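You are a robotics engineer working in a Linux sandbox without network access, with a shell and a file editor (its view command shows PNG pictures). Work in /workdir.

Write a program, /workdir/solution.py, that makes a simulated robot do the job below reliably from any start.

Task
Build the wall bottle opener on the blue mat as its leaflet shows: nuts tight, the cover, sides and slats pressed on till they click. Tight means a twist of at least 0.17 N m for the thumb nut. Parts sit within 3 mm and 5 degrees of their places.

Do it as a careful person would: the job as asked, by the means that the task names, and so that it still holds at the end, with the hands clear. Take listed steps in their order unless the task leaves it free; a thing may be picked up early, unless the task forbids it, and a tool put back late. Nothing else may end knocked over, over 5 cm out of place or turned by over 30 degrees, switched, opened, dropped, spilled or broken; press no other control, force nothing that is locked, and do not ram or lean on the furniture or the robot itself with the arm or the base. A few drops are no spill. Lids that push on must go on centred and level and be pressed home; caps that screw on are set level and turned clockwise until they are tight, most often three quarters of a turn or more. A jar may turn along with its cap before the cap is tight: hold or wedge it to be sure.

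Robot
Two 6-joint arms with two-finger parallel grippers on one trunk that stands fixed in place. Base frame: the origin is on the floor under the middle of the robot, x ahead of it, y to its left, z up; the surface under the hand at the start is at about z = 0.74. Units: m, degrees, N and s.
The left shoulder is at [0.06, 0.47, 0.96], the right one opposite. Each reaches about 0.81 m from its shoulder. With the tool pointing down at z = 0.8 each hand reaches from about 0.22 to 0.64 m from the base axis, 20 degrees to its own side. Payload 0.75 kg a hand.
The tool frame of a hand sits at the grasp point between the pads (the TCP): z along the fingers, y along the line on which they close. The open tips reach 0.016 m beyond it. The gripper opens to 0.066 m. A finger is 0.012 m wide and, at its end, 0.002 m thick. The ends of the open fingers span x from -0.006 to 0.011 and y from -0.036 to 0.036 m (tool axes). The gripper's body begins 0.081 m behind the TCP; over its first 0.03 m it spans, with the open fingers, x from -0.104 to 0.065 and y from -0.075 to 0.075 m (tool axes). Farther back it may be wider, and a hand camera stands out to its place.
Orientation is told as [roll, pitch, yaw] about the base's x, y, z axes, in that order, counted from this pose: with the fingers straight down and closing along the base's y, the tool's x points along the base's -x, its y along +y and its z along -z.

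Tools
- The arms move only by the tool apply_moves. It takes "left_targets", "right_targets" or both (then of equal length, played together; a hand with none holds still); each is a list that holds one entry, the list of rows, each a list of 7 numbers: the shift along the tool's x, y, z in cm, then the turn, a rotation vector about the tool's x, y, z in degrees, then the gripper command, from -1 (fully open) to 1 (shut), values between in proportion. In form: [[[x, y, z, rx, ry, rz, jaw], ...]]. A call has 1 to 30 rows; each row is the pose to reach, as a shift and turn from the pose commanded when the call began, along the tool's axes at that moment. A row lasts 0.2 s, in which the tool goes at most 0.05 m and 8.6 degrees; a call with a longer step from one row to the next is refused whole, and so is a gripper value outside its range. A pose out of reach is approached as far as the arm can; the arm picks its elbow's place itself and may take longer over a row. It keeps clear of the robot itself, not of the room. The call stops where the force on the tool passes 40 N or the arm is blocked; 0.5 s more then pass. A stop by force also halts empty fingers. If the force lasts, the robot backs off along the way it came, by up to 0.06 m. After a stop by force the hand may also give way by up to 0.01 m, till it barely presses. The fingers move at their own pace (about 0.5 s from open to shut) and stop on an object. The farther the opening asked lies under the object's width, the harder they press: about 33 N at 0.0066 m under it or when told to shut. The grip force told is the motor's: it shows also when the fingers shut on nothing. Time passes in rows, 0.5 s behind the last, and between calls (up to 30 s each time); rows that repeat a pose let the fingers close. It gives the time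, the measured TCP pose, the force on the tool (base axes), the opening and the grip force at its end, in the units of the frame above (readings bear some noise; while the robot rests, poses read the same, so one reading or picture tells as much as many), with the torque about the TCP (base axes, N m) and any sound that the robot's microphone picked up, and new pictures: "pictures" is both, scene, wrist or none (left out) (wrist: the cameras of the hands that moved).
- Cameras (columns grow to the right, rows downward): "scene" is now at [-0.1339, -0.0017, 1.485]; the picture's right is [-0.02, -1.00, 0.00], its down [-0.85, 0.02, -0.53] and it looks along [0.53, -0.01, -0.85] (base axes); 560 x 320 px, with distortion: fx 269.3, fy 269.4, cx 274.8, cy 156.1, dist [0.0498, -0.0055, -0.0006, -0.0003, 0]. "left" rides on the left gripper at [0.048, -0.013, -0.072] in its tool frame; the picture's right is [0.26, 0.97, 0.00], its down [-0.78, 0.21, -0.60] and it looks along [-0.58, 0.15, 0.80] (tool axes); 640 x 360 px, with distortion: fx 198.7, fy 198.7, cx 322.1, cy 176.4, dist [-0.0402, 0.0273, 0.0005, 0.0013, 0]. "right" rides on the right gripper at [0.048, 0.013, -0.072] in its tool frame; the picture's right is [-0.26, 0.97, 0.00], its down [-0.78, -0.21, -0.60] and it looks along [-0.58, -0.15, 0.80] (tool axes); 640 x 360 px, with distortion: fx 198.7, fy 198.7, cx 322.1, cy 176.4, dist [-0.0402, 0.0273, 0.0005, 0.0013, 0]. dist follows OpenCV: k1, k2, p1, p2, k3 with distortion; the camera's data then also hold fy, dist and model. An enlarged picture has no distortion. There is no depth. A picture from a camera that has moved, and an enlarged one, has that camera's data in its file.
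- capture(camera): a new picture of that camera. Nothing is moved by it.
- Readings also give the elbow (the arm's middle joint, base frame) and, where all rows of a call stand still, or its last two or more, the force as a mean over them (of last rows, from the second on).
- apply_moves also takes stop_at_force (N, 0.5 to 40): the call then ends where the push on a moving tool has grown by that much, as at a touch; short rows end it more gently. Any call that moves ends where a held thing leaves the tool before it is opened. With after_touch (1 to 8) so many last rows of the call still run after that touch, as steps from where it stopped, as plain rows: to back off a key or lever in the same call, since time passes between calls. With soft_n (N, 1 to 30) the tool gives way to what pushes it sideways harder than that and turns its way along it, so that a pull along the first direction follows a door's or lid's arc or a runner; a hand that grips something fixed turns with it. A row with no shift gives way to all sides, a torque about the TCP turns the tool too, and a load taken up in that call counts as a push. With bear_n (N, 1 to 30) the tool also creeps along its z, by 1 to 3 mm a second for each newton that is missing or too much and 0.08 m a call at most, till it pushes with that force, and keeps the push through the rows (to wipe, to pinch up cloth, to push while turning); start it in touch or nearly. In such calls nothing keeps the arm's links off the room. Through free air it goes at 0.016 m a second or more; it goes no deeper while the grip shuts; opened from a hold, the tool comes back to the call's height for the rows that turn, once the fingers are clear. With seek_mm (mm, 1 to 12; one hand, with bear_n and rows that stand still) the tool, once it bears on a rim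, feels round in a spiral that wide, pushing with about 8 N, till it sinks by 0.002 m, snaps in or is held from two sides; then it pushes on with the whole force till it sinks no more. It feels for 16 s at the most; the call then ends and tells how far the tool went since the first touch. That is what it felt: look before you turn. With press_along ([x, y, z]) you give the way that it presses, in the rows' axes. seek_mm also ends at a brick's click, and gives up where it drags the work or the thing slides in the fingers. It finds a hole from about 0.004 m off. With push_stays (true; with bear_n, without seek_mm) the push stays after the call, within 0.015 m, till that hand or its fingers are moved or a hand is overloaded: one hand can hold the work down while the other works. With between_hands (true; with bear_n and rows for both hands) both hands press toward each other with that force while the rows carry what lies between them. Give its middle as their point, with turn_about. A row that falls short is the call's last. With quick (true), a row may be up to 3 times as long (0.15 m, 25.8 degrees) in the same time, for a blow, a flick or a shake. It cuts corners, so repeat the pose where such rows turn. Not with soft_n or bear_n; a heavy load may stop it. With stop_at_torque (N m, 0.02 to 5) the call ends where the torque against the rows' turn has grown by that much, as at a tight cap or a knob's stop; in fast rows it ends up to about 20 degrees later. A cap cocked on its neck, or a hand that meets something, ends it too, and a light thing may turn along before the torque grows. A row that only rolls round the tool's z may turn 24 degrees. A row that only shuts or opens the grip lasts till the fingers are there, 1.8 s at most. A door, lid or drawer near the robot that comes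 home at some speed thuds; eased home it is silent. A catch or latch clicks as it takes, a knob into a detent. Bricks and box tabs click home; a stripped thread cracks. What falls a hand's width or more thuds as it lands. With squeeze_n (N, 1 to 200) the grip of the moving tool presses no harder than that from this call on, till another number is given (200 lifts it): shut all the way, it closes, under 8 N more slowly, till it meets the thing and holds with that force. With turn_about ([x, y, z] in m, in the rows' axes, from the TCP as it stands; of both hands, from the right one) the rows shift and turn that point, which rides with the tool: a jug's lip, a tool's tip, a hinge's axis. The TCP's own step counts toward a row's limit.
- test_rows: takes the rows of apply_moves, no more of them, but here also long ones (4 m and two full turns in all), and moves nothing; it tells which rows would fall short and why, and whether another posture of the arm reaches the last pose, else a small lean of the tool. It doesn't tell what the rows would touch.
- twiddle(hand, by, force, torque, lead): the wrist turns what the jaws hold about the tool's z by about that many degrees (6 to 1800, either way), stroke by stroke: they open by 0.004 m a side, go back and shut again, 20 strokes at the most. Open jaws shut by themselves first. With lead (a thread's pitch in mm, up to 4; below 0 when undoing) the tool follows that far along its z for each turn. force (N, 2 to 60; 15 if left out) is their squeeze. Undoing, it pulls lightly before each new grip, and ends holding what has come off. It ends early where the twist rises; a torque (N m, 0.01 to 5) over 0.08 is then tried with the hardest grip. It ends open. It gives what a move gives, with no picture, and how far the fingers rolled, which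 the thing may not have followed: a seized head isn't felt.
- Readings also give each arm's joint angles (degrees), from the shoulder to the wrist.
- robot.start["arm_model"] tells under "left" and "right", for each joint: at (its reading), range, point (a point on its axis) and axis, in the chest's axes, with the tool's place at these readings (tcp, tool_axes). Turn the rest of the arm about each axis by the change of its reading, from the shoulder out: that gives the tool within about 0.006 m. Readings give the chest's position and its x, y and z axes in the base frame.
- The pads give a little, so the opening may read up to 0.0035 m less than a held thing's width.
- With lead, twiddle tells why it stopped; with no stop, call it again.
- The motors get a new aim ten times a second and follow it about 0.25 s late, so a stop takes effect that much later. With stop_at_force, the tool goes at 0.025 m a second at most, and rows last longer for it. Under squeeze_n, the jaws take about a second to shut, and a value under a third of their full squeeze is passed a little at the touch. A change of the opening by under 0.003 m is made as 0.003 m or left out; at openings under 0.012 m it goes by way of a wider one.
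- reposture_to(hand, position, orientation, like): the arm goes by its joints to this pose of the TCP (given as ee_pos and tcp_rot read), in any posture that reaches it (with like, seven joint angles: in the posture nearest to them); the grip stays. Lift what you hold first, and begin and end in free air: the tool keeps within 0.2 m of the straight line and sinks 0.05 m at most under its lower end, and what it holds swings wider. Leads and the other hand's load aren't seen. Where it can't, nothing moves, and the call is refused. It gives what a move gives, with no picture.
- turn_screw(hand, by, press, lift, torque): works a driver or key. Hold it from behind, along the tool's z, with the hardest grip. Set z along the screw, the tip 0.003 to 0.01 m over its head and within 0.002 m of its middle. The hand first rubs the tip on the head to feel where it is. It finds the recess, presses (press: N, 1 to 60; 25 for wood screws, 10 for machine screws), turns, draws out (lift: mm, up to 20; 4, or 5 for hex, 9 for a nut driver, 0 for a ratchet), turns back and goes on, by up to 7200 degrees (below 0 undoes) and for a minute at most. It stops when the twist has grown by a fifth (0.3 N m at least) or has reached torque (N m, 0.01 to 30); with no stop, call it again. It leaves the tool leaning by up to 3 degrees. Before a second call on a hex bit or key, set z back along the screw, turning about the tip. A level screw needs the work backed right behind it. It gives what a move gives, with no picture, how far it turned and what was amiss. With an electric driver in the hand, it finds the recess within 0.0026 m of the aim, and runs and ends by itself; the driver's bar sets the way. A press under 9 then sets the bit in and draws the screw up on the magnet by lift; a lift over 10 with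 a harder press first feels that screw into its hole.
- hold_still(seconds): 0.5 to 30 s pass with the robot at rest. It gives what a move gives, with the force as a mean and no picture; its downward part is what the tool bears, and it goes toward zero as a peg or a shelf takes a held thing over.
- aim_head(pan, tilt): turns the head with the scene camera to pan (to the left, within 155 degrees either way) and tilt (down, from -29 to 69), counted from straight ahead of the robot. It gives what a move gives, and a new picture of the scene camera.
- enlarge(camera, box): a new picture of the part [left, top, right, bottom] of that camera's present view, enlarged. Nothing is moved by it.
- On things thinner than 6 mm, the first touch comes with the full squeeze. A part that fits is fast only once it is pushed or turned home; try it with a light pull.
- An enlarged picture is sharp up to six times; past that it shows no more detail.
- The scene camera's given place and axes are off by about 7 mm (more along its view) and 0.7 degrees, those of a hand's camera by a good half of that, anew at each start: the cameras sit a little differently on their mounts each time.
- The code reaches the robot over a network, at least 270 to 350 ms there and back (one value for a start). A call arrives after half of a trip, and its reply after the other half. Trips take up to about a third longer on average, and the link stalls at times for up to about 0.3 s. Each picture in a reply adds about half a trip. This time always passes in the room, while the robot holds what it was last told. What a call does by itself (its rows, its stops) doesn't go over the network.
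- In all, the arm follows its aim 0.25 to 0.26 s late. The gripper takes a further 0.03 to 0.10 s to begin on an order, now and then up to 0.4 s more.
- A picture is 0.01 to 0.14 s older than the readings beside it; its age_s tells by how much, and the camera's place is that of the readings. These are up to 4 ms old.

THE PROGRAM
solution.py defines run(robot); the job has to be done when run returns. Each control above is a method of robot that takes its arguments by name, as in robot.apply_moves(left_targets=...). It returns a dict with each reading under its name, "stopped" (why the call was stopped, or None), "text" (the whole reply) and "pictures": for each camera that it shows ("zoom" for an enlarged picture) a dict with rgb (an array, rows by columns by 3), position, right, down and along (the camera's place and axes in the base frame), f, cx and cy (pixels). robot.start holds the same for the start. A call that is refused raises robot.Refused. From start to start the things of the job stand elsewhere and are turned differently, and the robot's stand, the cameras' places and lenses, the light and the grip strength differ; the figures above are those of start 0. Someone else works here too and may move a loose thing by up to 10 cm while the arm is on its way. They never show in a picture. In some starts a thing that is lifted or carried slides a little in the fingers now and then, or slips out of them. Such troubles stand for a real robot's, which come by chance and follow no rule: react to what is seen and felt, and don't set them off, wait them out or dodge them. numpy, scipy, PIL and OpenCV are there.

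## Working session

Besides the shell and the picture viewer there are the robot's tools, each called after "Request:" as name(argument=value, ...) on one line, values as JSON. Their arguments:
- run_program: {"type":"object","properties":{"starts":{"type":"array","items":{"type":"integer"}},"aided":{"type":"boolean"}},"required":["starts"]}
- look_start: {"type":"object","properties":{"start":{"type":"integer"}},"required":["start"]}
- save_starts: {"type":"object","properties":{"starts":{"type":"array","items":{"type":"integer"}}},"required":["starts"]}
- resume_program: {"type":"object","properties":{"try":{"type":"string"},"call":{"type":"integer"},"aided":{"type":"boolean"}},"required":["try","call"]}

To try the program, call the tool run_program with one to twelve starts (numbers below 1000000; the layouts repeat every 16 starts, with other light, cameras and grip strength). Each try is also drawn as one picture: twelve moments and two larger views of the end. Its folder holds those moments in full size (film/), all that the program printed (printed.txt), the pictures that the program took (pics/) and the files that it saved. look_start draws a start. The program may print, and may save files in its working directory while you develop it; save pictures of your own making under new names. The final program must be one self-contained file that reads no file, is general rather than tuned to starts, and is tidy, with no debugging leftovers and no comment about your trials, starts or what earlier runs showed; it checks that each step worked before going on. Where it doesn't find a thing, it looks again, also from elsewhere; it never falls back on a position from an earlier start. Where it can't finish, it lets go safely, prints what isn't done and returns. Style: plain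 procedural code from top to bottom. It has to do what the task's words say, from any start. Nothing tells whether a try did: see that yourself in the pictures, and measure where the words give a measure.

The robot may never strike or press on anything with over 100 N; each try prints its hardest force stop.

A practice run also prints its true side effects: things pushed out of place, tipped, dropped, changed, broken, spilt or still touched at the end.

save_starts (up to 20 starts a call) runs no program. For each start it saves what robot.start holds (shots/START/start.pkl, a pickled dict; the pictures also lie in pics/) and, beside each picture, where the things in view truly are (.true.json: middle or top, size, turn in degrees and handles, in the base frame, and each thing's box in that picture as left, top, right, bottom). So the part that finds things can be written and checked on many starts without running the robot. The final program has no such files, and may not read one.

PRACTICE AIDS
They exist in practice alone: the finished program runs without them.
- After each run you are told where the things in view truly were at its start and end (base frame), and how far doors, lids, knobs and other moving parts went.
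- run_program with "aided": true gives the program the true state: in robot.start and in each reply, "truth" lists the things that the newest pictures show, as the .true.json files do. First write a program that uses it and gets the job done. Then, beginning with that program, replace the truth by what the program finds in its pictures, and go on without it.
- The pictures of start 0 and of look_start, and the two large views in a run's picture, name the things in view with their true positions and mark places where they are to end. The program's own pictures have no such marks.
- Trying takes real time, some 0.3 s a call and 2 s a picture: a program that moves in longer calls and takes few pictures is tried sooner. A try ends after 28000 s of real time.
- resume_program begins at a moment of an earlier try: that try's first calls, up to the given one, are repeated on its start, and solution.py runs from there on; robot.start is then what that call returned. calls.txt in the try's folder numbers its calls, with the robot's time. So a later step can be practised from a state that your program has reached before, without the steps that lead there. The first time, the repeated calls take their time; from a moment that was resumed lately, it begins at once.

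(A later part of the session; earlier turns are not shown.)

View /workdir/runs/002_start1/pics/000_scene.png

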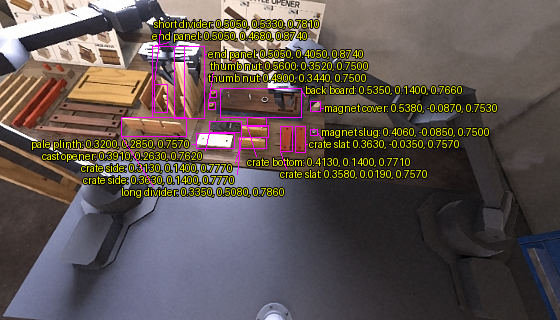

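```bash
cd /workdir && python3 -c "
import json,pickle
for s in range(16):
    T={}
    print('--- start',s)
    d=pickle.load(open(f'shots/{s}/start.pkl','rb'))
    print(d['left_ee_pos'],d['right_ee_pos'],d['head pan, tilt'],d['chest position'],d['chest axes'][0], d['pictures']['scene']['position'])
    L=[]
    for c in ['scene','left','right']:
        for t in json.load(open(f'shots/{s}/pics/000_{c}.true.json'))['things']:
            k=(t['name'],tuple(t['centre']))
            if k not in T: T[k]=t
    for k in sorted(T):
        t=T[k]
        print('  ',t['name'],t['centre'],t['size'],t['yaw'],t['tilt'],t['foot_top_z'],{a:b for a,b in t.items() if a not in ('name','centre','size','yaw','tilt','foot_top_z','box')} or '')
"
```

```text
--- start 0
[0.3711, 0.1922, 0.9957] [0.2732, -0.0954, 1.0641] [-1.3, 58.0] [-0.0001, 0.0, 0.9599] [1.0, 0.0004, 0.0] [-0.1339 -0.0017  1.485 ]
   back board [0.535, 0.04, 0.766] [0.33, 0.112, 0.049] -90.0 0 [0.742, 0.791] 
   cast opener [0.394, 0.184, 0.762] [0.116, 0.042, 0.02] -89.0 0 [0.752, 0.772] 
   crate bottom [0.413, 0.04, 0.771] [0.072, 0.008, 0.049] -90.0 0 [0.747, 0.796] 
   crate side [0.313, 0.04, 0.777] [0.096, 0.012, 0.061] -90.0 0 [0.747, 0.808] 
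   crate side [0.363, 0.04, 0.777] [0.096, 0.012, 0.061] -90.0 0 [0.747, 0.808] 
   crate slat [0.358, -0.044, 0.757] [0.034, 0.108, 0.01] -86.0 0 [0.752, 0.762] 
   crate slat [0.36, -0.14, 0.757] [0.034, 0.108, 0.01] -90.0 0 [0.752, 0.762] 
   end panel [0.505, 0.305, 0.874] [0.19, 0.012, 0.256] 0.0 0 [0.746, 1.002] 
   end panel [0.505, 0.368, 0.874] [0.19, 0.012, 0.256] 0.0 0 [0.746, 1.002] 
   long divider [0.335, 0.408, 0.786] [0.21, 0.006, 0.076] -90.0 0 [0.748, 0.824] 
   magnet cover [0.601, -0.193, 0.753] [0.036, 0.036, 0.026] 38.0 0 [0.74, 0.766] 
   magnet slug [0.259, 0.128, 0.75] [0.02, 0.02, 0.02] -24.0 0 [0.74, 0.76] 
   pale plinth [0.32, 0.185, 0.757] [0.128, 0.052, 0.01] -90.0 0 [0.752, 0.762] 
   short divider [0.505, 0.433, 0.781] [0.135, 0.006, 0.07] 0.0 0 [0.746, 0.816] 
   thumb nut [0.525, 0.255, 0.75] [0.024, 0.024, 0.021] -102.0 0 [0.74, 0.761] 
   thumb nut [0.631, 0.213, 0.75] [0.024, 0.024, 0.021] -102.0 0 [0.74, 0.761] 
--- start 1
[0.3609, 0.3302, 1.0044] [0.3499, -0.0081, 0.9517] [6.2, 60.4] [-0.0, 0.0, 0.9598] [1.0, 0.0004, 0.0] [-0.1372  0.0075  1.482 ]
   back board [0.535, 0.14, 0.766] [0.33, 0.112, 0.049] -90.0 0 [0.742, 0.791] 
   cast opener [0.391, 0.263, 0.762] [0.116, 0.042, 0.02] -87.0 0 [0.752, 0.772] 
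   crate bottom [0.413, 0.14, 0.771] [0.072, 0.008, 0.049] -90.0 0 [0.747, 0.796] 
   crate side [0.313, 0.14, 0.777] [0.096, 0.012, 0.061] -90.0 0 [0.747, 0.808] 
   crate side [0.363, 0.14, 0.777] [0.096, 0.012, 0.061] -90.0 0 [0.747, 0.808] 
   crate slat [0.358, 0.019, 0.757] [0.034, 0.108, 0.01] -90.0 0 [0.752, 0.762] 
   crate slat [0.363, -0.035, 0.757] [0.034, 0.108, 0.01] -90.0 0 [0.752, 0.762] 
   end panel [0.505, 0.405, 0.874] [0.19, 0.012, 0.256] 0.0 0 [0.746, 1.002] 
   end panel [0.505, 0.468, 0.874] [0.19, 0.012, 0.256] 0.0 0 [0.746, 1.002] 
   long divider [0.335, 0.508, 0.786] [0.21, 0.006, 0.076] -90.0 0 [0.748, 0.824] 
   magnet cover [0.538, -0.087, 0.753] [0.036, 0.036, 0.026] -105.0 0 [0.74, 0.766] 
   magnet slug [0.406, -0.085, 0.75] [0.02, 0.02, 0.02] -113.0 0 [0.74, 0.76] 
   pale plinth [0.32, 0.285, 0.757] [0.128, 0.052, 0.01] -90.0 0 [0.752, 0.762] 
   short divider [0.505, 0.533, 0.781] [0.135, 0.006, 0.07] 0.0 0 [0.746, 0.816] 
   thumb nut [0.49, 0.344, 0.75] [0.024, 0.024, 0.021] 98.0 0 [0.74, 0.761] 
   thumb nut [0.56, 0.352, 0.75] [0.024, 0.024, 0.021] 90.0 0 [0.74, 0.761] 
--- start 2
[0.3594, 0.2131, 1.0128] [0.3899, -0.1478, 0.9534] [-15.6, 41.2] [-0.0002, 0.0, 0.9599] [1.0, 0.0004, 0.0] [-0.12   -0.0244  1.5091]
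   back board [0.585, 0.04, 0.766] [0.33, 0.112, 0.049] -90.0 0 [0.742, 0.791] 
   cast opener [0.467, 0.163, 0.762] [0.116, 0.042, 0.02] -55.0 0 [0.752, 0.772] 
   crate bottom [0.463, 0.04, 0.771] [0.072, 0.008, 0.049] -90.0 0 [0.747, 0.796] 
   crate side [0.363, 0.04, 0.777] [0.096, 0.012, 0.061] -90.0 0 [0.747, 0.808] 
   crate side [0.413, 0.04, 0.777] [0.096, 0.012, 0.061] -90.0 0 [0.747, 0.808] 
   crate slat [0.412, -0.078, 0.757] [0.034, 0.108, 0.01] -97.0 0 [0.752, 0.762] 
   crate slat [0.413, -0.135, 0.757] [0.034, 0.108, 0.01] -90.0 0 [0.752, 0.762] 
   end panel [0.555, 0.305, 0.874] [0.19, 0.012, 0.256] 0.0 0 [0.746, 1.002] 
   end panel [0.555, 0.368, 0.874] [0.19, 0.012, 0.256] 0.0 0 [0.746, 1.002] 
   long divider [0.385, 0.408, 0.786] [0.21, 0.006, 0.076] -90.0 0 [0.748, 0.824] 
   magnet cover [0.673, -0.207, 0.753] [0.036, 0.036, 0.026] -135.0 0 [0.74, 0.766] 
   magnet slug [0.613, -0.174, 0.75] [0.02, 0.02, 0.02] 7.0 0 [0.74, 0.76] 
   pale plinth [0.37, 0.185, 0.757] [0.128, 0.052, 0.01] -90.0 0 [0.752, 0.762] 
   short divider [0.555, 0.433, 0.781] [0.135, 0.006, 0.07] 0.0 0 [0.746, 0.816] 
   short divider [0.555, 0.493, 0.781] [0.135, 0.006, 0.07] 0.0 0 [0.746, 0.816] 
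   thumb nut [0.508, 0.256, 0.75] [0.024, 0.024, 0.021] -148.0 0 [0.74, 0.761] 
--- start 3
[0.3545, 0.2226, 1.0662] [0.2714, -0.1, 1.0578] [5.1, 48.0] [0.0002, 0.0001, 0.9601] [1.0, 0.0, 0.0] [-0.1231  0.0074  1.4987]
   back board [0.535, 0.04, 0.766] [0.33, 0.112, 0.049] -90.0 0 [0.742, 0.791] 
   cast opener [0.394, 0.166, 0.762] [0.116, 0.042, 0.02] -85.0 0 [0.752, 0.772] 
   crate bottom [0.413, 0.04, 0.771] [0.072, 0.008, 0.049] -90.0 0 [0.747, 0.796] 
   crate side [0.313, 0.04, 0.777] [0.096, 0.012, 0.061] -90.0 0 [0.747, 0.808] 
   crate side [0.363, 0.04, 0.777] [0.096, 0.012, 0.061] -90.0 0 [0.747, 0.808] 
   crate slat [0.362, -0.138, 0.757] [0.034, 0.108, 0.01] -90.0 0 [0.752, 0.762] 
   crate slat [0.363, -0.057, 0.757] [0.034, 0.108, 0.01] -93.0 0 [0.752, 0.762] 
   end panel [0.505, 0.304, 0.874] [0.19, 0.012, 0.256] 0.0 0 [0.746, 1.002] 
   end panel [0.505, 0.368, 0.874] [0.19, 0.012, 0.256] 0.0 0 [0.746, 1.002] 
   long divider [0.335, 0.407, 0.786] [0.21, 0.006, 0.076] -90.0 0 [0.748, 0.824] 
   magnet cover [0.482, -0.2, 0.753] [0.036, 0.036, 0.026] 166.0 0 [0.74, 0.766] 
   magnet slug [0.34, -0.203, 0.75] [0.02, 0.02, 0.02] -97.0 0 [0.74, 0.76] 
   pale plinth [0.32, 0.185, 0.757] [0.128, 0.052, 0.01] -90.0 0 [0.752, 0.762] 
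   short divider [0.505, 0.433, 0.781] [0.135, 0.006, 0.07] 0.0 0 [0.746, 0.816] 
   thumb nut [0.479, 0.262, 0.75] [0.024, 0.024, 0.021] -179.0 0 [0.74, 0.761] 
   thumb nut [0.59, 0.262, 0.75] [0.024, 0.024, 0.021] -146.0 0 [0.74, 0.761] 
--- start 4
[0.3188, 0.153, 1.0161] [0.3733, -0.1845, 0.9971] [-12.9, 59.6] [-0.0001, 0.0001, 0.9599] [1.0, 0.0, 0.0] [-0.1376 -0.0159  1.4829]
   back board [0.571, -0.033, 0.766] [0.33, 0.112, 0.049] -93.0 0 [0.742, 0.791] 
   cast opener [0.453, 0.135, 0.762] [0.116, 0.042, 0.02] -90.0 0 [0.752, 0.772] 
   crate bottom [0.463, -0.01, 0.771] [0.072, 0.008, 0.049] -90.0 0 [0.747, 0.796] 
   crate side [0.363, -0.01, 0.777] [0.096, 0.012, 0.061] -90.0 0 [0.747, 0.808] 
   crate side [0.413, -0.01, 0.777] [0.096, 0.012, 0.061] -90.0 0 [0.747, 0.808] 
   crate slat [0.412, -0.185, 0.757] [0.034, 0.108, 0.01] -90.0 0 [0.752, 0.762] 
   crate slat [0.413, -0.102, 0.757] [0.034, 0.108, 0.01] -84.0 0 [0.752, 0.762] 
   end panel [0.555, 0.254, 0.874] [0.19, 0.012, 0.256] 0.0 0 [0.746, 1.002] 
   end panel [0.555, 0.318, 0.874] [0.19, 0.012, 0.256] 0.0 0 [0.746, 1.002] 
   long divider [0.385, 0.357, 0.786] [0.21, 0.006, 0.076] -90.0 0 [0.748, 0.824] 
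   magnet cover [0.561, -0.251, 0.753] [0.036, 0.036, 0.026] -58.0 0 [0.74, 0.766] 
   magnet slug [0.423, -0.243, 0.75] [0.02, 0.02, 0.02] -46.0 0 [0.74, 0.76] 
   pale plinth [0.37, 0.135, 0.757] [0.128, 0.052, 0.01] -90.0 0 [0.752, 0.762] 
   short divider [0.555, 0.383, 0.781] [0.135, 0.006, 0.07] 0.0 0 [0.746, 0.816] 
   thumb nut [0.52, 0.181, 0.75] [0.024, 0.024, 0.021] 158.0 0 [0.74, 0.761] 
   thumb nut [0.661, 0.188, 0.75] [0.024, 0.024, 0.021] -49.0 0 [0.74, 0.761] 
--- start 5
[0.4483, 0.3663, 1.0241] [0.3475, -0.0544, 0.9786] [19.7, 46.0] [-0.0, -0.0, 0.96] [1.0, 0.0004, 0.0] [-0.126   0.029   1.5017]
   back board [0.585, 0.14, 0.766] [0.33, 0.112, 0.049] -90.0 0 [0.742, 0.791] 
   cast opener [0.44, 0.283, 0.762] [0.116, 0.042, 0.02] -91.0 0 [0.752, 0.772] 
   crate bottom [0.463, 0.14, 0.771] [0.072, 0.008, 0.049] -90.0 0 [0.747, 0.796] 
   crate side [0.363, 0.14, 0.777] [0.096, 0.012, 0.061] -90.0 0 [0.747, 0.808] 
   crate side [0.413, 0.14, 0.777] [0.096, 0.012, 0.061] -90.0 0 [0.747, 0.808] 
   crate slat [0.413, -0.035, 0.757] [0.034, 0.108, 0.01] -90.0 0 [0.752, 0.762] 
   crate slat [0.413, 0.029, 0.757] [0.034, 0.108, 0.01] -86.0 0 [0.752, 0.762] 
   end panel [0.555, 0.405, 0.874] [0.19, 0.012, 0.256] 0.0 0 [0.746, 1.002] 
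   end panel [0.555, 0.468, 0.874] [0.19, 0.012, 0.256] 0.0 0 [0.746, 1.002] 
   long divider [0.385, 0.508, 0.786] [0.21, 0.006, 0.076] -90.0 0 [0.748, 0.824] 
   magnet cover [0.516, -0.097, 0.753] [0.036, 0.036, 0.026] -53.0 0 [0.74, 0.766] 
   magnet slug [0.324, 0.1, 0.75] [0.02, 0.02, 0.02] 155.0 0 [0.74, 0.76] 
   pale plinth [0.37, 0.285, 0.757] [0.128, 0.052, 0.01] -90.0 0 [0.752, 0.762] 
   short divider [0.555, 0.533, 0.781] [0.135, 0.006, 0.07] 0.0 0 [0.746, 0.816] 
   thumb nut [0.54, 0.354, 0.75] [0.024, 0.024, 0.021] 86.0 0 [0.74, 0.761] 
   thumb nut [0.656, 0.35, 0.75] [0.024, 0.024, 0.021] 89.0 0 [0.74, 0.761] 
--- start 6
[0.3631, 0.2062, 0.9816] [0.3335, -0.1136, 1.0448] [-10.9, 59.8] [-0.0002, 0.0, 0.9601] [1.0, 0.0, 0.0] [-0.1373 -0.0134  1.4828]
   back board [0.535, 0.04, 0.766] [0.33, 0.112, 0.049] -90.0 0 [0.742, 0.791] 
   cast opener [0.397, 0.186, 0.762] [0.116, 0.042, 0.02] -90.0 0 [0.752, 0.772] 
   crate bottom [0.413, 0.04, 0.771] [0.072, 0.008, 0.049] -90.0 0 [0.747, 0.796] 
   crate side [0.313, 0.04, 0.777] [0.096, 0.012, 0.061] -90.0 0 [0.747, 0.808] 
   crate side [0.363, 0.04, 0.777] [0.096, 0.012, 0.061] -90.0 0 [0.747, 0.808] 
   crate slat [0.358, -0.126, 0.757] [0.034, 0.108, 0.01] -91.0 0 [0.752, 0.762] 
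   crate slat [0.363, -0.065, 0.757] [0.034, 0.108, 0.01] -90.0 0 [0.752, 0.762] 
   end panel [0.505, 0.304, 0.874] [0.19, 0.012, 0.256] 0.0 0 [0.746, 1.002] 
   end panel [0.505, 0.368, 0.874] [0.19, 0.012, 0.256] 0.0 0 [0.746, 1.002] 
   long divider [0.335, 0.407, 0.786] [0.21, 0.006, 0.076] -90.0 0 [0.748, 0.824] 
   magnet cover [0.571, -0.213, 0.753] [0.036, 0.036, 0.026] -80.0 0 [0.74, 0.766] 
   magnet slug [0.274, -0.068, 0.75] [0.02, 0.02, 0.02] -101.0 0 [0.74, 0.76] 
   pale plinth [0.32, 0.185, 0.757] [0.128, 0.052, 0.01] -90.0 0 [0.752, 0.762] 
   short divider [0.505, 0.433, 0.781] [0.135, 0.006, 0.07] 0.0 0 [0.746, 0.816] 
   thumb nut [0.453, 0.105, 0.751] [0.024, 0.024, 0.021] 7.0 9 [0.739, 0.764] 
   thumb nut [0.551, 0.249, 0.75] [0.024, 0.024, 0.021] 125.0 0 [0.74, 0.761] 
--- start 7
[0.4169, 0.3458, 1.0566] [0.349, -0.045, 1.0294] [-14.7, 56.4] [0.0001, 0.0, 0.9601] [1.0, 0.0, 0.0] [-0.1342 -0.0191  1.487 ]
   back board [0.585, 0.09, 0.766] [0.33, 0.112, 0.049] -90.0 0 [0.742, 0.791] 
   cast opener [0.453, 0.235, 0.762] [0.116, 0.042, 0.02] -90.0 0 [0.752, 0.772] 
   crate bottom [0.463, 0.09, 0.771] [0.072, 0.008, 0.049] -90.0 0 [0.747, 0.796] 
   crate side [0.363, 0.09, 0.777] [0.096, 0.012, 0.061] -90.0 0 [0.747, 0.808] 
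   crate side [0.413, 0.09, 0.777] [0.096, 0.012, 0.061] -90.0 0 [0.747, 0.808] 
   crate slat [0.411, -0.09, 0.757] [0.034, 0.108, 0.01] -91.0 0 [0.752, 0.762] 
   crate slat [0.412, -0.003, 0.757] [0.034, 0.108, 0.01] -89.0 0 [0.752, 0.762] 
   end panel [0.555, 0.354, 0.874] [0.19, 0.012, 0.256] 0.0 0 [0.746, 1.002] 
   end panel [0.555, 0.418, 0.874] [0.19, 0.012, 0.256] 0.0 0 [0.746, 1.002] 
   long divider [0.385, 0.457, 0.786] [0.21, 0.006, 0.076] -90.0 0 [0.748, 0.824] 
   magnet cover [0.617, -0.149, 0.753] [0.036, 0.036, 0.026] -79.0 0 [0.74, 0.766] 
   magnet slug [0.544, -0.113, 0.75] [0.02, 0.02, 0.02] -148.0 0 [0.74, 0.76] 
   pale plinth [0.37, 0.235, 0.757] [0.128, 0.052, 0.01] -90.0 0 [0.752, 0.762] 
   short divider [0.555, 0.483, 0.781] [0.135, 0.006, 0.07] 0.0 0 [0.746, 0.816] 
   thumb nut [0.423, 0.324, 0.75] [0.024, 0.024, 0.021] 100.0 0 [0.74, 0.761] 
   thumb nut [0.514, 0.292, 0.75] [0.024, 0.024, 0.021] 165.0 0 [0.74, 0.761] 
--- start 8
[0.3968, 0.2843, 1.0639] [0.3484, -0.0503, 1.0288] [31.3, 52.8] [-0.0001, 0.0, 0.9598] [1.0, 0.0, 0.0] [-0.1392  0.0412  1.4919]
   back board [0.535, 0.14, 0.766] [0.33, 0.112, 0.049] -90.0 0 [0.742, 0.791] 
   cast opener [0.388, 0.266, 0.762] [0.116, 0.042, 0.02] -85.0 0 [0.752, 0.772] 
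   crate bottom [0.413, 0.14, 0.771] [0.072, 0.008, 0.049] -90.0 0 [0.747, 0.796] 
   crate side [0.313, 0.14, 0.777] [0.096, 0.012, 0.061] -90.0 0 [0.747, 0.808] 
   crate side [0.363, 0.14, 0.777] [0.096, 0.012, 0.061] -90.0 0 [0.747, 0.808] 
   crate slat [0.359, -0.044, 0.757] [0.034, 0.108, 0.01] -88.0 0 [0.752, 0.762] 
   crate slat [0.363, 0.023, 0.757] [0.034, 0.108, 0.01] -85.0 0 [0.752, 0.762] 
   end panel [0.505, 0.404, 0.874] [0.19, 0.012, 0.256] 0.0 0 [0.746, 1.002] 
   end panel [0.505, 0.468, 0.874] [0.19, 0.012, 0.256] 0.0 0 [0.746, 1.002] 
   long divider [0.335, 0.507, 0.786] [0.21, 0.006, 0.076] -90.0 0 [0.748, 0.824] 
   magnet cover [0.574, -0.09, 0.753] [0.036, 0.036, 0.026] 66.0 0 [0.74, 0.766] 
   magnet slug [0.51, -0.077, 0.75] [0.02, 0.02, 0.02] -80.0 0 [0.74, 0.76] 
   pale plinth [0.32, 0.285, 0.757] [0.128, 0.052, 0.01] -90.0 0 [0.752, 0.762] 
   short divider [0.505, 0.533, 0.781] [0.135, 0.006, 0.07] 0.0 0 [0.746, 0.816] 
   thumb nut [0.265, 0.128, 0.75] [0.024, 0.024, 0.021] -154.0 0 [0.74, 0.761] 
   thumb nut [0.575, 0.356, 0.75] [0.024, 0.024, 0.021] 55.0 0 [0.74, 0.761] 
--- start 9
[0.3643, 0.258, 1.0305] [0.3441, -0.0739, 1.0153] [0.2, 39.7] [0.0, -0.0001, 0.96] [1.0, 0.0, 0.0] [-1.1550e-01  2.0000e-04  1.5115e+00]
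   back board [0.585, 0.09, 0.766] [0.33, 0.112, 0.049] -90.0 0 [0.742, 0.791] 
   cast opener [0.446, 0.218, 0.762] [0.116, 0.042, 0.02] -87.0 0 [0.752, 0.772] 
   crate bottom [0.463, 0.09, 0.771] [0.072, 0.008, 0.049] -90.0 0 [0.747, 0.796] 
   crate side [0.363, 0.09, 0.777] [0.096, 0.012, 0.061] -90.0 0 [0.747, 0.808] 
   crate side [0.413, 0.09, 0.777] [0.096, 0.012, 0.061] -90.0 0 [0.747, 0.808] 
   crate slat [0.41, 0.001, 0.757] [0.034, 0.108, 0.01] -81.0 0 [0.752, 0.762] 
   crate slat [0.411, -0.08, 0.757] [0.034, 0.108, 0.01] -85.0 0 [0.752, 0.762] 
   end panel [0.555, 0.354, 0.874] [0.19, 0.012, 0.256] 0.0 0 [0.746, 1.002] 
   end panel [0.555, 0.418, 0.874] [0.19, 0.012, 0.256] 0.0 0 [0.746, 1.002] 
   long divider [0.385, 0.457, 0.786] [0.21, 0.006, 0.076] -90.0 0 [0.748, 0.824] 
   magnet cover [0.681, -0.135, 0.753] [0.036, 0.036, 0.026] -115.0 0 [0.74, 0.766] 
   magnet slug [0.497, -0.157, 0.75] [0.02, 0.02, 0.02] 18.0 0 [0.74, 0.76] 
   pale plinth [0.37, 0.235, 0.757] [0.128, 0.052, 0.01] -90.0 0 [0.752, 0.762] 
   short divider [0.555, 0.483, 0.781] [0.135, 0.006, 0.07] 0.0 0 [0.746, 0.816] 
   thumb nut [0.544, 0.294, 0.75] [0.024, 0.024, 0.021] -139.0 0 [0.74, 0.761] 
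   thumb nut [0.69, 0.277, 0.75] [0.024, 0.024, 0.021] -130.0 0 [0.74, 0.761] 
--- start 10
[0.4302, 0.2763, 0.9811] [0.3229, -0.1433, 1.027] [16.6, 54.1] [0.0002, 0.0, 0.9602] [1.0, 0.0, 0.0] [-0.1324  0.0222  1.4901]
   back board [0.542, 0.032, 0.766] [0.33, 0.112, 0.049] 96.0 0 [0.742, 0.791] 
   cast opener [0.403, 0.185, 0.762] [0.116, 0.042, 0.02] -90.0 0 [0.752, 0.772] 
   crate bottom [0.413, 0.04, 0.771] [0.072, 0.008, 0.049] -90.0 0 [0.747, 0.796] 
   crate side [0.313, 0.04, 0.777] [0.096, 0.012, 0.061] -90.0 0 [0.747, 0.808] 
   crate side [0.363, 0.04, 0.777] [0.096, 0.012, 0.061] -90.0 0 [0.747, 0.808] 
   crate slat [0.359, -0.137, 0.757] [0.034, 0.108, 0.01] -94.0 0 [0.752, 0.762] 
   crate slat [0.362, -0.06, 0.757] [0.034, 0.108, 0.01] -92.0 0 [0.752, 0.762] 
   end panel [0.505, 0.304, 0.874] [0.19, 0.012, 0.256] 0.0 0 [0.746, 1.002] 
   end panel [0.505, 0.368, 0.874] [0.19, 0.012, 0.256] 0.0 0 [0.746, 1.002] 
   long divider [0.335, 0.407, 0.786] [0.21, 0.006, 0.076] -90.0 0 [0.748, 0.824] 
   magnet cover [0.592, -0.193, 0.753] [0.036, 0.036, 0.026] 177.0 0 [0.74, 0.766] 
   magnet slug [0.362, -0.198, 0.75] [0.02, 0.02, 0.02] -90.0 0 [0.74, 0.76] 
   pale plinth [0.32, 0.185, 0.757] [0.128, 0.052, 0.01] -90.0 0 [0.752, 0.762] 
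   short divider [0.505, 0.433, 0.781] [0.135, 0.006, 0.07] 0.0 0 [0.746, 0.816] 
   thumb nut [0.533, 0.255, 0.75] [0.024, 0.024, 0.021] 90.0 0 [0.74, 0.761] 
   thumb nut [0.584, 0.249, 0.75] [0.024, 0.024, 0.021] -9.0 0 [0.74, 0.761] 
--- start 11
[0.3831, 0.3069, 0.9924] [0.3458, -0.0645, 0.9837] [-7.2, 44.1] [0.0, 0.0004, 0.96] [1.0, 0.0, 0.0] [-0.1198 -0.0109  1.5047]
   back board [0.535, 0.14, 0.766] [0.33, 0.112, 0.049] -90.0 0 [0.742, 0.791] 
   cast opener [0.384, 0.267, 0.762] [0.116, 0.042, 0.02] -91.0 0 [0.752, 0.772] 
   crate bottom [0.413, 0.14, 0.771] [0.072, 0.008, 0.049] -90.0 0 [0.747, 0.796] 
   crate side [0.313, 0.14, 0.777] [0.096, 0.012, 0.061] -90.0 0 [0.747, 0.808] 
   crate side [0.363, 0.14, 0.777] [0.096, 0.012, 0.061] -90.0 0 [0.747, 0.808] 
   crate slat [0.363, 0.055, 0.757] [0.034, 0.108, 0.01] -92.0 0 [0.752, 0.762] 
   crate slat [0.367, -0.033, 0.757] [0.034, 0.108, 0.01] -90.0 0 [0.752, 0.762] 
   end panel [0.505, 0.404, 0.874] [0.19, 0.012, 0.256] 0.0 0 [0.746, 1.002] 
   end panel [0.505, 0.468, 0.874] [0.19, 0.012, 0.256] 0.0 0 [0.746, 1.002] 
   long divider [0.335, 0.507, 0.786] [0.21, 0.006, 0.076] -90.0 0 [0.748, 0.824] 
   magnet cover [0.535, -0.1, 0.753] [0.036, 0.036, 0.026] -133.0 0 [0.74, 0.766] 
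   magnet slug [0.591, -0.093, 0.75] [0.02, 0.02, 0.02] -132.0 0 [0.74, 0.76] 
   pale plinth [0.32, 0.285, 0.757] [0.128, 0.052, 0.01] -90.0 0 [0.752, 0.762] 
   short divider [0.505, 0.533, 0.781] [0.135, 0.006, 0.07] 0.0 0 [0.746, 0.816] 
   thumb nut [0.545, 0.362, 0.75] [0.024, 0.024, 0.021] 158.0 0 [0.74, 0.761] 
   thumb nut [0.647, 0.33, 0.75] [0.024, 0.024, 0.021] -170.0 0 [0.74, 0.761] 
--- start 12
[0.3354, 0.1105, 1.0084] [0.4506, -0.3235, 0.9969] [-11.3, 42.3] [-0.0001, -0.0, 0.9601] [1.0, 0.0, 0.0] [-0.1193 -0.0175  1.5074]
   back board [0.561, -0.073, 0.766] [0.33, 0.112, 0.049] -91.0 0 [0.742, 0.791] 
   cast opener [0.426, 0.084, 0.762] [0.116, 0.042, 0.02] -20.0 0 [0.752, 0.772] 
   crate bottom [0.413, -0.06, 0.771] [0.072, 0.008, 0.049] -90.0 0 [0.747, 0.796] 
   crate side [0.313, -0.06, 0.777] [0.096, 0.012, 0.061] -90.0 0 [0.747, 0.808] 
   crate side [0.363, -0.06, 0.777] [0.096, 0.012, 0.061] -90.0 0 [0.747, 0.808] 
   crate slat [0.363, -0.235, 0.757] [0.034, 0.108, 0.01] -90.0 0 [0.752, 0.762] 
   crate slat [0.363, -0.165, 0.757] [0.034, 0.108, 0.01] -90.0 0 [0.752, 0.762] 
   end panel [0.505, 0.204, 0.874] [0.19, 0.012, 0.256] 0.0 0 [0.746, 1.002] 
   end panel [0.505, 0.268, 0.874] [0.19, 0.012, 0.256] 0.0 0 [0.746, 1.002] 
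   long divider [0.335, 0.307, 0.786] [0.21, 0.006, 0.076] -90.0 0 [0.748, 0.824] 
   magnet cover [0.492, -0.304, 0.753] [0.036, 0.036, 0.026] -120.0 0 [0.74, 0.766] 
   magnet slug [0.463, -0.114, 0.752] [0.02, 0.02, 0.02] 91.0 0 [0.742, 0.762] 
   pale plinth [0.32, 0.085, 0.757] [0.128, 0.052, 0.01] -90.0 0 [0.752, 0.762] 
   short divider [0.505, 0.333, 0.781] [0.135, 0.006, 0.07] 0.0 0 [0.746, 0.816] 
   thumb nut [0.56, 0.142, 0.75] [0.024, 0.024, 0.021] 36.0 0 [0.74, 0.761] 
   thumb nut [0.656, 0.173, 0.75] [0.024, 0.024, 0.021] 96.0 0 [0.74, 0.761] 
--- start 13
[0.3163, 0.1583, 1.0389] [0.3365, -0.1053, 1.0375] [26.0, 57.3] [0.0001, -0.0, 0.96] [1.0, 0.0, 0.0] [-0.1404  0.0325  1.4859]
   back board [0.535, 0.04, 0.766] [0.33, 0.112, 0.049] -90.0 0 [0.742, 0.791] 
   cast opener [0.399, 0.166, 0.762] [0.116, 0.042, 0.02] -89.0 0 [0.752, 0.772] 
   crate bottom [0.413, 0.04, 0.771] [0.072, 0.008, 0.049] -90.0 0 [0.747, 0.796] 
   crate side [0.313, 0.04, 0.777] [0.096, 0.012, 0.061] -90.0 0 [0.747, 0.808] 
   crate side [0.363, 0.04, 0.777] [0.096, 0.012, 0.061] -90.0 0 [0.747, 0.808] 
   crate slat [0.361, -0.074, 0.757] [0.034, 0.108, 0.01] -91.0 0 [0.752, 0.762] 
   crate slat [0.363, -0.135, 0.757] [0.034, 0.108, 0.01] -90.0 0 [0.752, 0.762] 
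   end panel [0.505, 0.304, 0.874] [0.19, 0.012, 0.256] 0.0 0 [0.746, 1.002] 
   end panel [0.505, 0.368, 0.874] [0.19, 0.012, 0.256] 0.0 0 [0.746, 1.002] 
   long divider [0.335, 0.407, 0.786] [0.21, 0.006, 0.076] -90.0 0 [0.748, 0.824] 
   magnet cover [0.522, -0.182, 0.753] [0.036, 0.036, 0.026] 179.0 0 [0.74, 0.766] 
   magnet slug [0.363, -0.197, 0.75] [0.02, 0.02, 0.02] 6.0 0 [0.74, 0.76] 
   pale plinth [0.32, 0.185, 0.757] [0.128, 0.052, 0.01] -90.0 0 [0.752, 0.762] 
   short divider [0.505, 0.433, 0.781] [0.135, 0.006, 0.07] 0.0 0 [0.746, 0.816] 
   thumb nut [0.513, 0.255, 0.75] [0.024, 0.024, 0.021] 122.0 0 [0.74, 0.761] 
   thumb nut [0.621, 0.256, 0.75] [0.024, 0.024, 0.021] 96.0 0 [0.74, 0.761] 
--- start 14
[0.4119, 0.2122, 0.9839] [0.3295, -0.1249, 1.0352] [-1.7, 53.6] [-0.0, -0.0, 0.9601] [1.0, 0.0, 0.0] [-0.1287 -0.0023  1.4908]
   back board [0.535, 0.04, 0.766] [0.33, 0.112, 0.049] -90.0 0 [0.742, 0.791] 
   cast opener [0.395, 0.173, 0.762] [0.116, 0.042, 0.02] -103.0 0 [0.752, 0.772] 
   crate bottom [0.413, 0.04, 0.771] [0.072, 0.008, 0.049] -90.0 0 [0.747, 0.796] 
   crate side [0.313, 0.04, 0.777] [0.096, 0.012, 0.061] -90.0 0 [0.747, 0.808] 
   crate side [0.363, 0.04, 0.777] [0.096, 0.012, 0.061] -90.0 0 [0.747, 0.808] 
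   crate slat [0.359, -0.105, 0.757] [0.034, 0.108, 0.01] -90.0 0 [0.752, 0.762] 
   crate slat [0.363, -0.052, 0.757] [0.034, 0.108, 0.01] -86.0 0 [0.752, 0.762] 
   end panel [0.505, 0.304, 0.874] [0.19, 0.012, 0.256] 0.0 0 [0.746, 1.002] 
   end panel [0.505, 0.368, 0.874] [0.19, 0.012, 0.256] 0.0 0 [0.746, 1.002] 
   long divider [0.335, 0.407, 0.786] [0.21, 0.006, 0.076] -90.0 0 [0.748, 0.824] 
   magnet cover [0.599, -0.174, 0.753] [0.036, 0.036, 0.026] -32.0 0 [0.74, 0.766] 
   magnet slug [0.355, -0.197, 0.75] [0.02, 0.02, 0.02] -122.0 0 [0.74, 0.76] 
   pale plinth [0.32, 0.185, 0.757] [0.128, 0.052, 0.01] -90.0 0 [0.752, 0.762] 
   short divider [0.505, 0.433, 0.781] [0.135, 0.006, 0.07] 0.0 0 [0.746, 0.816] 
   thumb nut [0.503, 0.261, 0.75] [0.024, 0.024, 0.021] 108.0 0 [0.74, 0.761] 
   thumb nut [0.68, 0.319, 0.75] [0.024, 0.024, 0.021] -52.0 0 [0.74, 0.761] 
--- start 15
[0.2736, 0.0946, 1.0774] [0.3076, -0.1749, 1.0556] [-5.3, 59.8] [0.0, 0.0001, 0.96] [1.0, 0.0004, 0.0] [-0.1363 -0.0067  1.4827]
   back board [0.535, -0.01, 0.766] [0.33, 0.112, 0.049] -90.0 0 [0.742, 0.791] 
   cast opener [0.393, 0.135, 0.762] [0.116, 0.042, 0.02] -91.0 0 [0.752, 0.772] 
   crate bottom [0.413, -0.01, 0.771] [0.072, 0.008, 0.049] -90.0 0 [0.747, 0.796] 
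   crate side [0.313, -0.01, 0.777] [0.096, 0.012, 0.061] -90.0 0 [0.747, 0.808] 
   crate side [0.363, -0.01, 0.777] [0.096, 0.012, 0.061] -90.0 0 [0.747, 0.808] 
   crate slat [0.36, -0.104, 0.757] [0.034, 0.108, 0.01] -80.0 0 [0.752, 0.762] 
   crate slat [0.363, -0.185, 0.757] [0.034, 0.108, 0.01] -90.0 0 [0.752, 0.762] 
   end panel [0.505, 0.255, 0.874] [0.19, 0.012, 0.256] 0.0 0 [0.746, 1.002] 
   end panel [0.505, 0.318, 0.874] [0.19, 0.012, 0.256] 0.0 0 [0.746, 1.002] 
   long divider [0.335, 0.358, 0.786] [0.21, 0.006, 0.076] -90.0 0 [0.748, 0.824] 
   magnet cover [0.484, -0.228, 0.753] [0.036, 0.036, 0.026] 35.0 0 [0.74, 0.766] 
   magnet slug [0.45, -0.063, 0.751] [0.02, 0.02, 0.02] 165.0 4 [0.74, 0.762] 
   pale plinth [0.314, 0.136, 0.757] [0.128, 0.052, 0.01] -90.0 0 [0.752, 0.762] 
   thumb nut [0.514, 0.201, 0.75] [0.024, 0.024, 0.021] 90.0 0 [0.74, 0.761] 
   thumb nut [0.573, 0.201, 0.75] [0.024, 0.024, 0.021] 88.0 0 [0.74, 0.761] 
```

```bash
cd /workdir && mkdir -p v && python3 -c "
import cv2,numpy as np,pickle
ims=[]
for s in range(16):
    d=pickle.load(open(f'shots/{s}/start.pkl','rb'))
    im=d['pictures']['scene']['rgb'][:,:,::-1].copy()
    cv2.putText(im,str(s),(10,300),0,1,(0,255,0),2)
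    ims.append(im)
cv2.imwrite('v/a.png',np.vstack([np.hstack(ims[i*3:i*3+3]) for i in range(3)]))
cv2.imwrite('v/b.png',np.vstack([np.hstack(ims[7+i*3:7+i*3+3]) for i in range(3)]))
"
```

```text
(no output)
```

View /workdir/v/a.png

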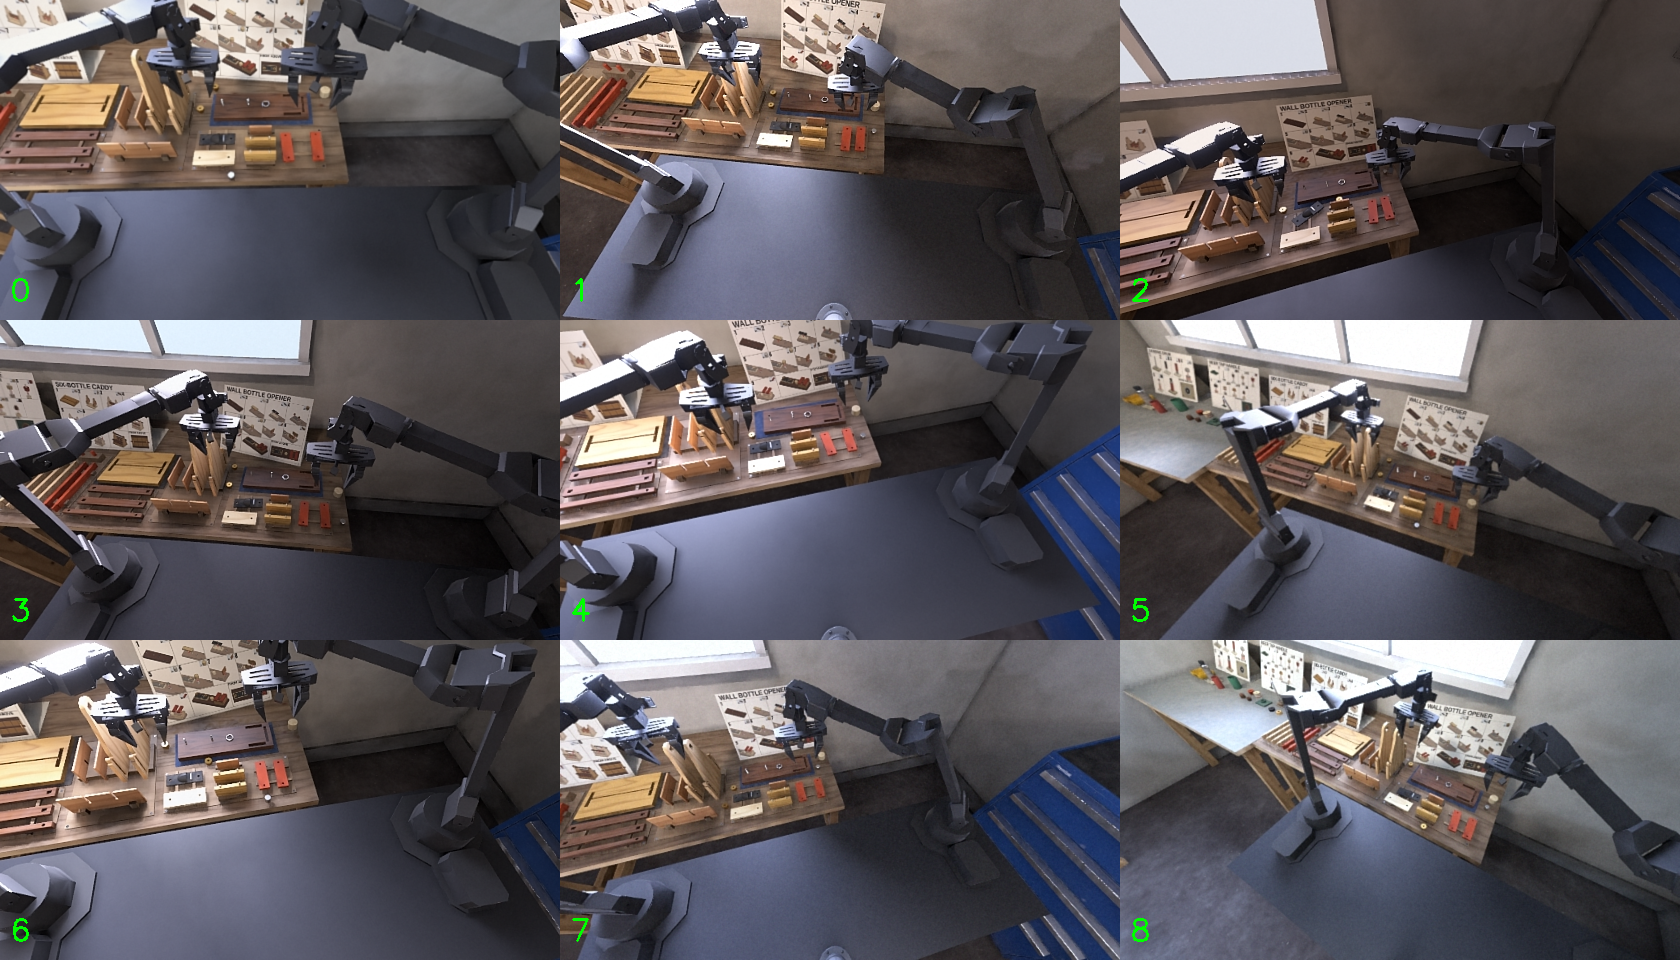

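View /workdir/v/b.png

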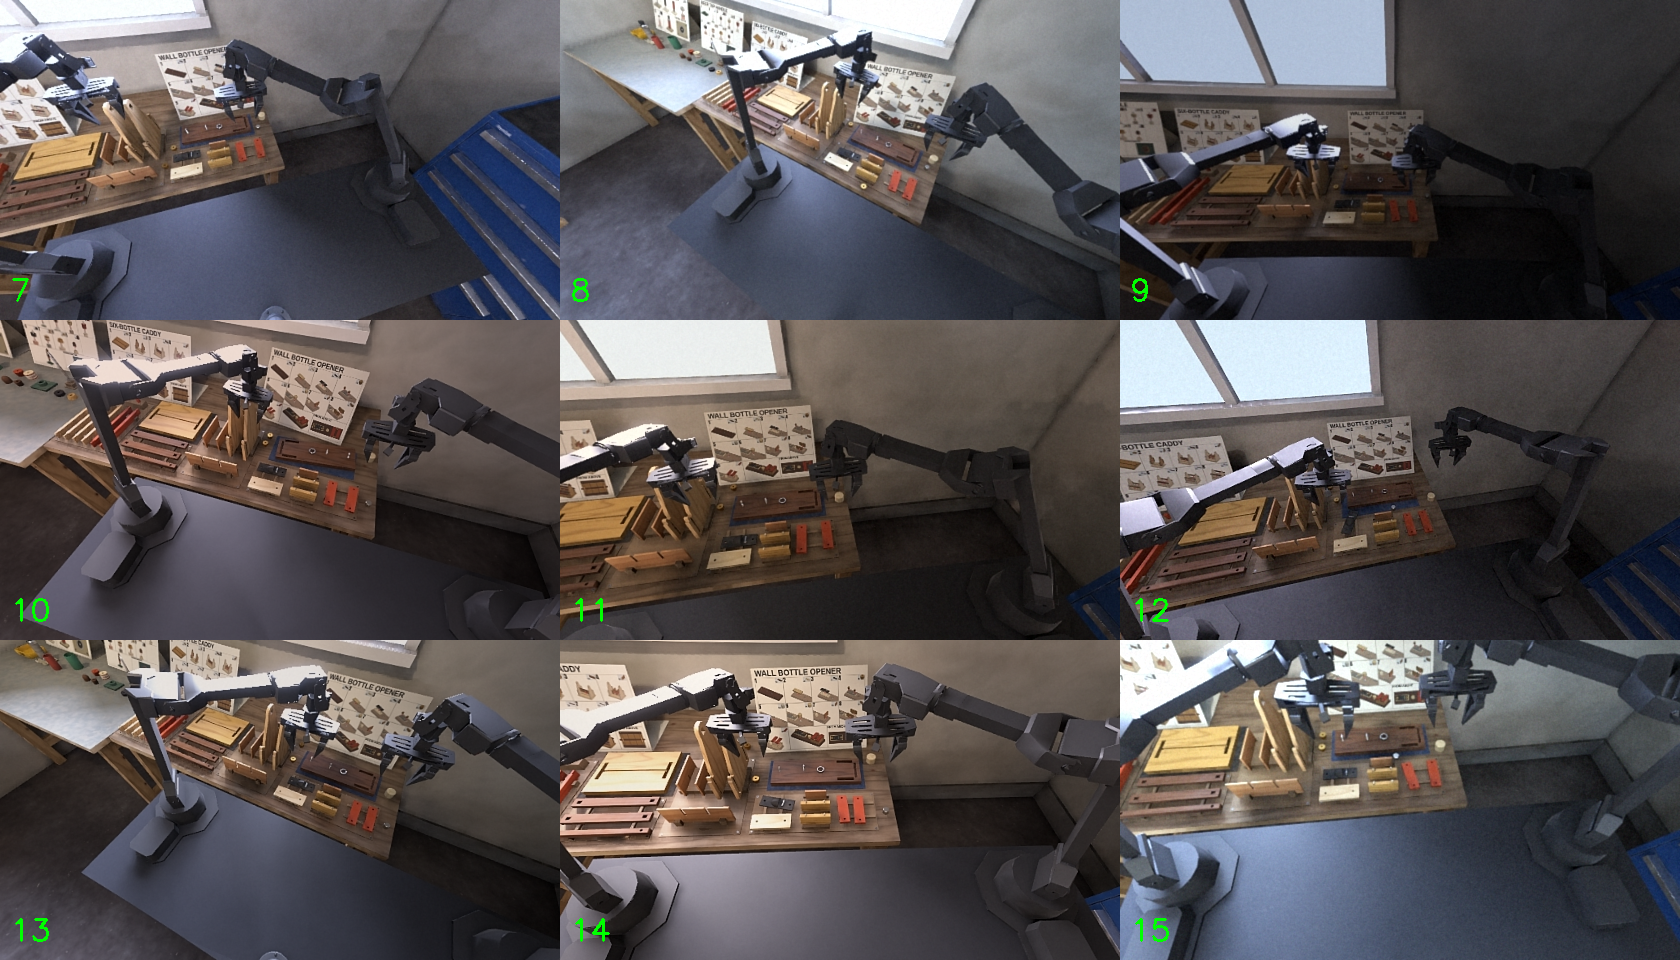

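```bash
cd /workdir && cat > solution.py <<'EOF'
import numpy as np, cv2, pickle
def run(robot):
    r = robot.aim_head(pan=0, tilt=42)
    print(r.keys())
    print(r['text'])
    p = r['pictures']['scene']
    def proj(P):
        d = np.array(P)-p['position']
        z = d@p['along']
        return p['cx']+p['f']*(d@p['right'])/z, p['cy']+p['f']*(d@p['down'])/z
    u,v = proj([0.72,0.04,0.88])
    print(u,v)
    r = robot.enlarge(camera='scene', box=[int(u-70),int(v-45),int(u+70),int(v+45)])
    print(r['text'])
    print({k:(v.shape if k=='rgb' else v) for k,v in r['pictures']['zoom'].items()})
    for du in (-25,25):
        for dv in (-18,18):
            r = robot.enlarge(camera='scene', box=[int(u+du-32),int(v+dv-22),int(u+du+32),int(v+dv+22)])
            print({k:(v.shape if k=='rgb' else v) for k,v in r['pictures']['zoom'].items()})
    for P in ([0.535,0.04,0.76],[0.36,0.16,0.76],[0.36,-0.04,0.76]):
        u,v = proj(P)
        r = robot.enlarge(camera='scene', box=[int(u-55),int(v-32),int(u+55),int(v+32)])
        print({k:(v.shape if k=='rgb' else v) for k,v in r['pictures']['zoom'].items()})
    print(r['text'])
    print(r.get('truth'))
EOF
```

```text
(no output)
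```

Request:
run_program(starts=[10], aided=true)

```text
start 10: the program ran to its end; ended at 6 s after 9 calls; force stops 0; side effects: none; picture: runs/003_start10/film.png
truly, at the start (base frame, m): back board middle [0.542, 0.032, 0.766], turned 96.0 degrees; pale plinth middle [0.32, 0.185, 0.757], turned -90.0 degrees; cast opener middle [0.403, 0.185, 0.762], turned -90.0 degrees; crate bottom middle [0.413, 0.04, 0.771], turned -90.0 degrees; magnet slug middle [0.362, -0.198, 0.75], turned -90.0 degrees; thumb nut middle [0.533, 0.255, 0.75], turned 90.0 degrees; crate side middle [0.313, 0.04, 0.777], turned -90.0 degrees; crate slat middle [0.362, -0.06, 0.757], turned -92.0 degrees; thumb nut middle [0.584, 0.249, 0.75], turned -9.0 degrees; crate side middle [0.363, 0.04, 0.777], turned -90.0 degrees; crate slat middle [0.359, -0.137, 0.757], turned -94.0 degrees; magnet cover middle [0.592, -0.193, 0.753], turned 177.0 degrees; end panel middle [0.505, 0.304, 0.874], turned 0.0 degrees; end panel middle [0.505, 0.368, 0.874], turned 0.0 degrees; long divider middle [0.335, 0.407, 0.786], turned -90.0 degrees; short divider middle [0.505, 0.433, 0.781], turned 0.0 degrees
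truly, at the end (base frame, m): back board middle [0.542, 0.032, 0.766], turned 96.0 degrees; pale plinth middle [0.32, 0.185, 0.757], turned -90.0 degrees; cast opener middle [0.403, 0.185, 0.762], turned -90.0 degrees; crate bottom middle [0.413, 0.04, 0.771], turned -90.0 degrees; magnet slug middle [0.362, -0.198, 0.75], turned -90.0 degrees; thumb nut middle [0.533, 0.255, 0.75], turned 90.0 degrees; crate side middle [0.313, 0.04, 0.777], turned -90.0 degrees; crate slat middle [0.362, -0.06, 0.757], turned -92.0 degrees; thumb nut middle [0.584, 0.249, 0.75], turned -9.0 degrees; crate side middle [0.363, 0.04, 0.777], turned -90.0 degrees; crate slat middle [0.359, -0.137, 0.757], turned -94.0 degrees; magnet cover middle [0.592, -0.193, 0.753], turned 177.0 degrees; end panel middle [0.505, 0.304, 0.874], turned 0.0 degrees; end panel middle [0.505, 0.368, 0.874], turned 0.0 degrees; long divider middle [0.335, 0.407, 0.786], turned -90.0 degrees; short divider middle [0.505, 0.433, 0.781], turned 0.0 degrees
, 'down': array([-6.703e-01,  4.000e-04, -7.421e-01]), 'along': array([ 7.421e-01, -4.000e-04, -6.703e-01]), 'f': 1147.8, 'cx': 229.0, 'cy': -149.5, 'age_s': 0.034, 'rgb': (318, 560, 3)}
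5.02 times; it has an f, cx and cy of its own
[{'name': 'back board', 'centre': [0.542, 0.032, 0.766], 'size': [0.33, 0.112, 0.049], 'yaw': 96.0, 'tilt': 0, 'foot_top_z': [0.742, 0.791]}, {'name': 'pale plinth', 'centre': [0.32, 0.185, 0.757], 'size': [0.128, 0.052, 0.01], 'yaw': -90.0, 'tilt': 0, 'foot_top_z': [0.752, 0.762]}, {'name': 'cast opener', 'centre': [0.403, 0.185, 0.762], 'size': [0.116, 0.042, 0.02], 'yaw': -90.0, 'tilt': 0, 'foot_top_z': [0.752, 0.772]}, {'name': 'crate bottom', 'centre': [0.413, 0.04, 0.771], 'size': [0.072, 0.008, 0.049], 'yaw': -90.0, 'tilt': 0, 'foot_top_z': [0.747, 0.796]}, {'name': 'magnet slug', 'centre': [0.362, -0.198, 0.75], 'size': [0.02, 0.02, 0.02], 'yaw': -90.0, 'tilt': 0, 'foot_top_z': [0.74, 0.76]}, {'name': 'thumb nut', 'centre': [0.533, 0.255, 0.75], 'size': [0.024, 0.024, 0.021], 'yaw': 90.0, 'tilt': 0, 'foot_top_z': [0.74, 0.761]}, {'name': 'crate side', 'centre': [0.313, 0.04, 0.777], 'size': [0.096, 0.012, 0.061], 'yaw': -90.0, 'tilt': 0, 'foot_top_z': [0.747, 0.808]}, {'name': 'crate slat', 'centre': [0.362, -0.06, 0.757], 'size': [0.034, 0.108, 0.01], 'yaw': -92.0, 'tilt': 0, 'foot_top_z': [0.752, 0.762]}, {'name': 'thumb nut', 'centre': [0.584, 0.249, 0.75], 'size': [0.024, 0.024, 0.021], 'yaw': -9.0, 'tilt': 0, 'foot_top_z': [0.74, 0.761]}, {'name': 'crate side', 'centre': [0.363, 0.04, 0.777], 'size': [0.096, 0.012, 0.061], 'yaw': -90.0, 'tilt': 0, 'foot_top_z': [0.747, 0.808]}, {'name': 'crate slat', 'centre': [0.359, -0.137, 0.757], 'size': [0.034, 0.108, 0.01], 'yaw': -94.0, 'tilt': 0, 'foot_top_z': [0.752, 0.762]}, {'name': 'magnet cover', 'centre': [0.592, -0.193, 0.753], 'size': [0.036, 0.036, 0.026], 'yaw': 177.0, 'tilt': 0, 'foot_top_z': [0.74, 0.766]}, {'name': 'end panel', 'centre': [0.505, 0.304, 0.874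], 'size': [0.19, 0.012, 0.256], 'yaw': 0.0, 'tilt': 0, 'foot_top_z': [0.746, 1.002]}, {'name': 'end panel', 'centre': [0.505, 0.368, 0.874], 'size': [0.19, 0.012, 0.256], 'yaw': 0.0, 'tilt': 0, 'foot_top_z': [0.746, 1.002]}, {'name': 'long divider', 'centre': [0.335, 0.407, 0.786], 'size': [0.21, 0.006, 0.076], 'yaw': -90.0, 'tilt': 0, 'foot_top_z': [0.748, 0.824]}, {'name': 'short divider', 'centre': [0.505, 0.433, 0.781], 'size': [0.135, 0.006, 0.07], 'yaw': 0.0, 'tilt': 0, 'foot_top_z': [0.746, 0.816]}]
```

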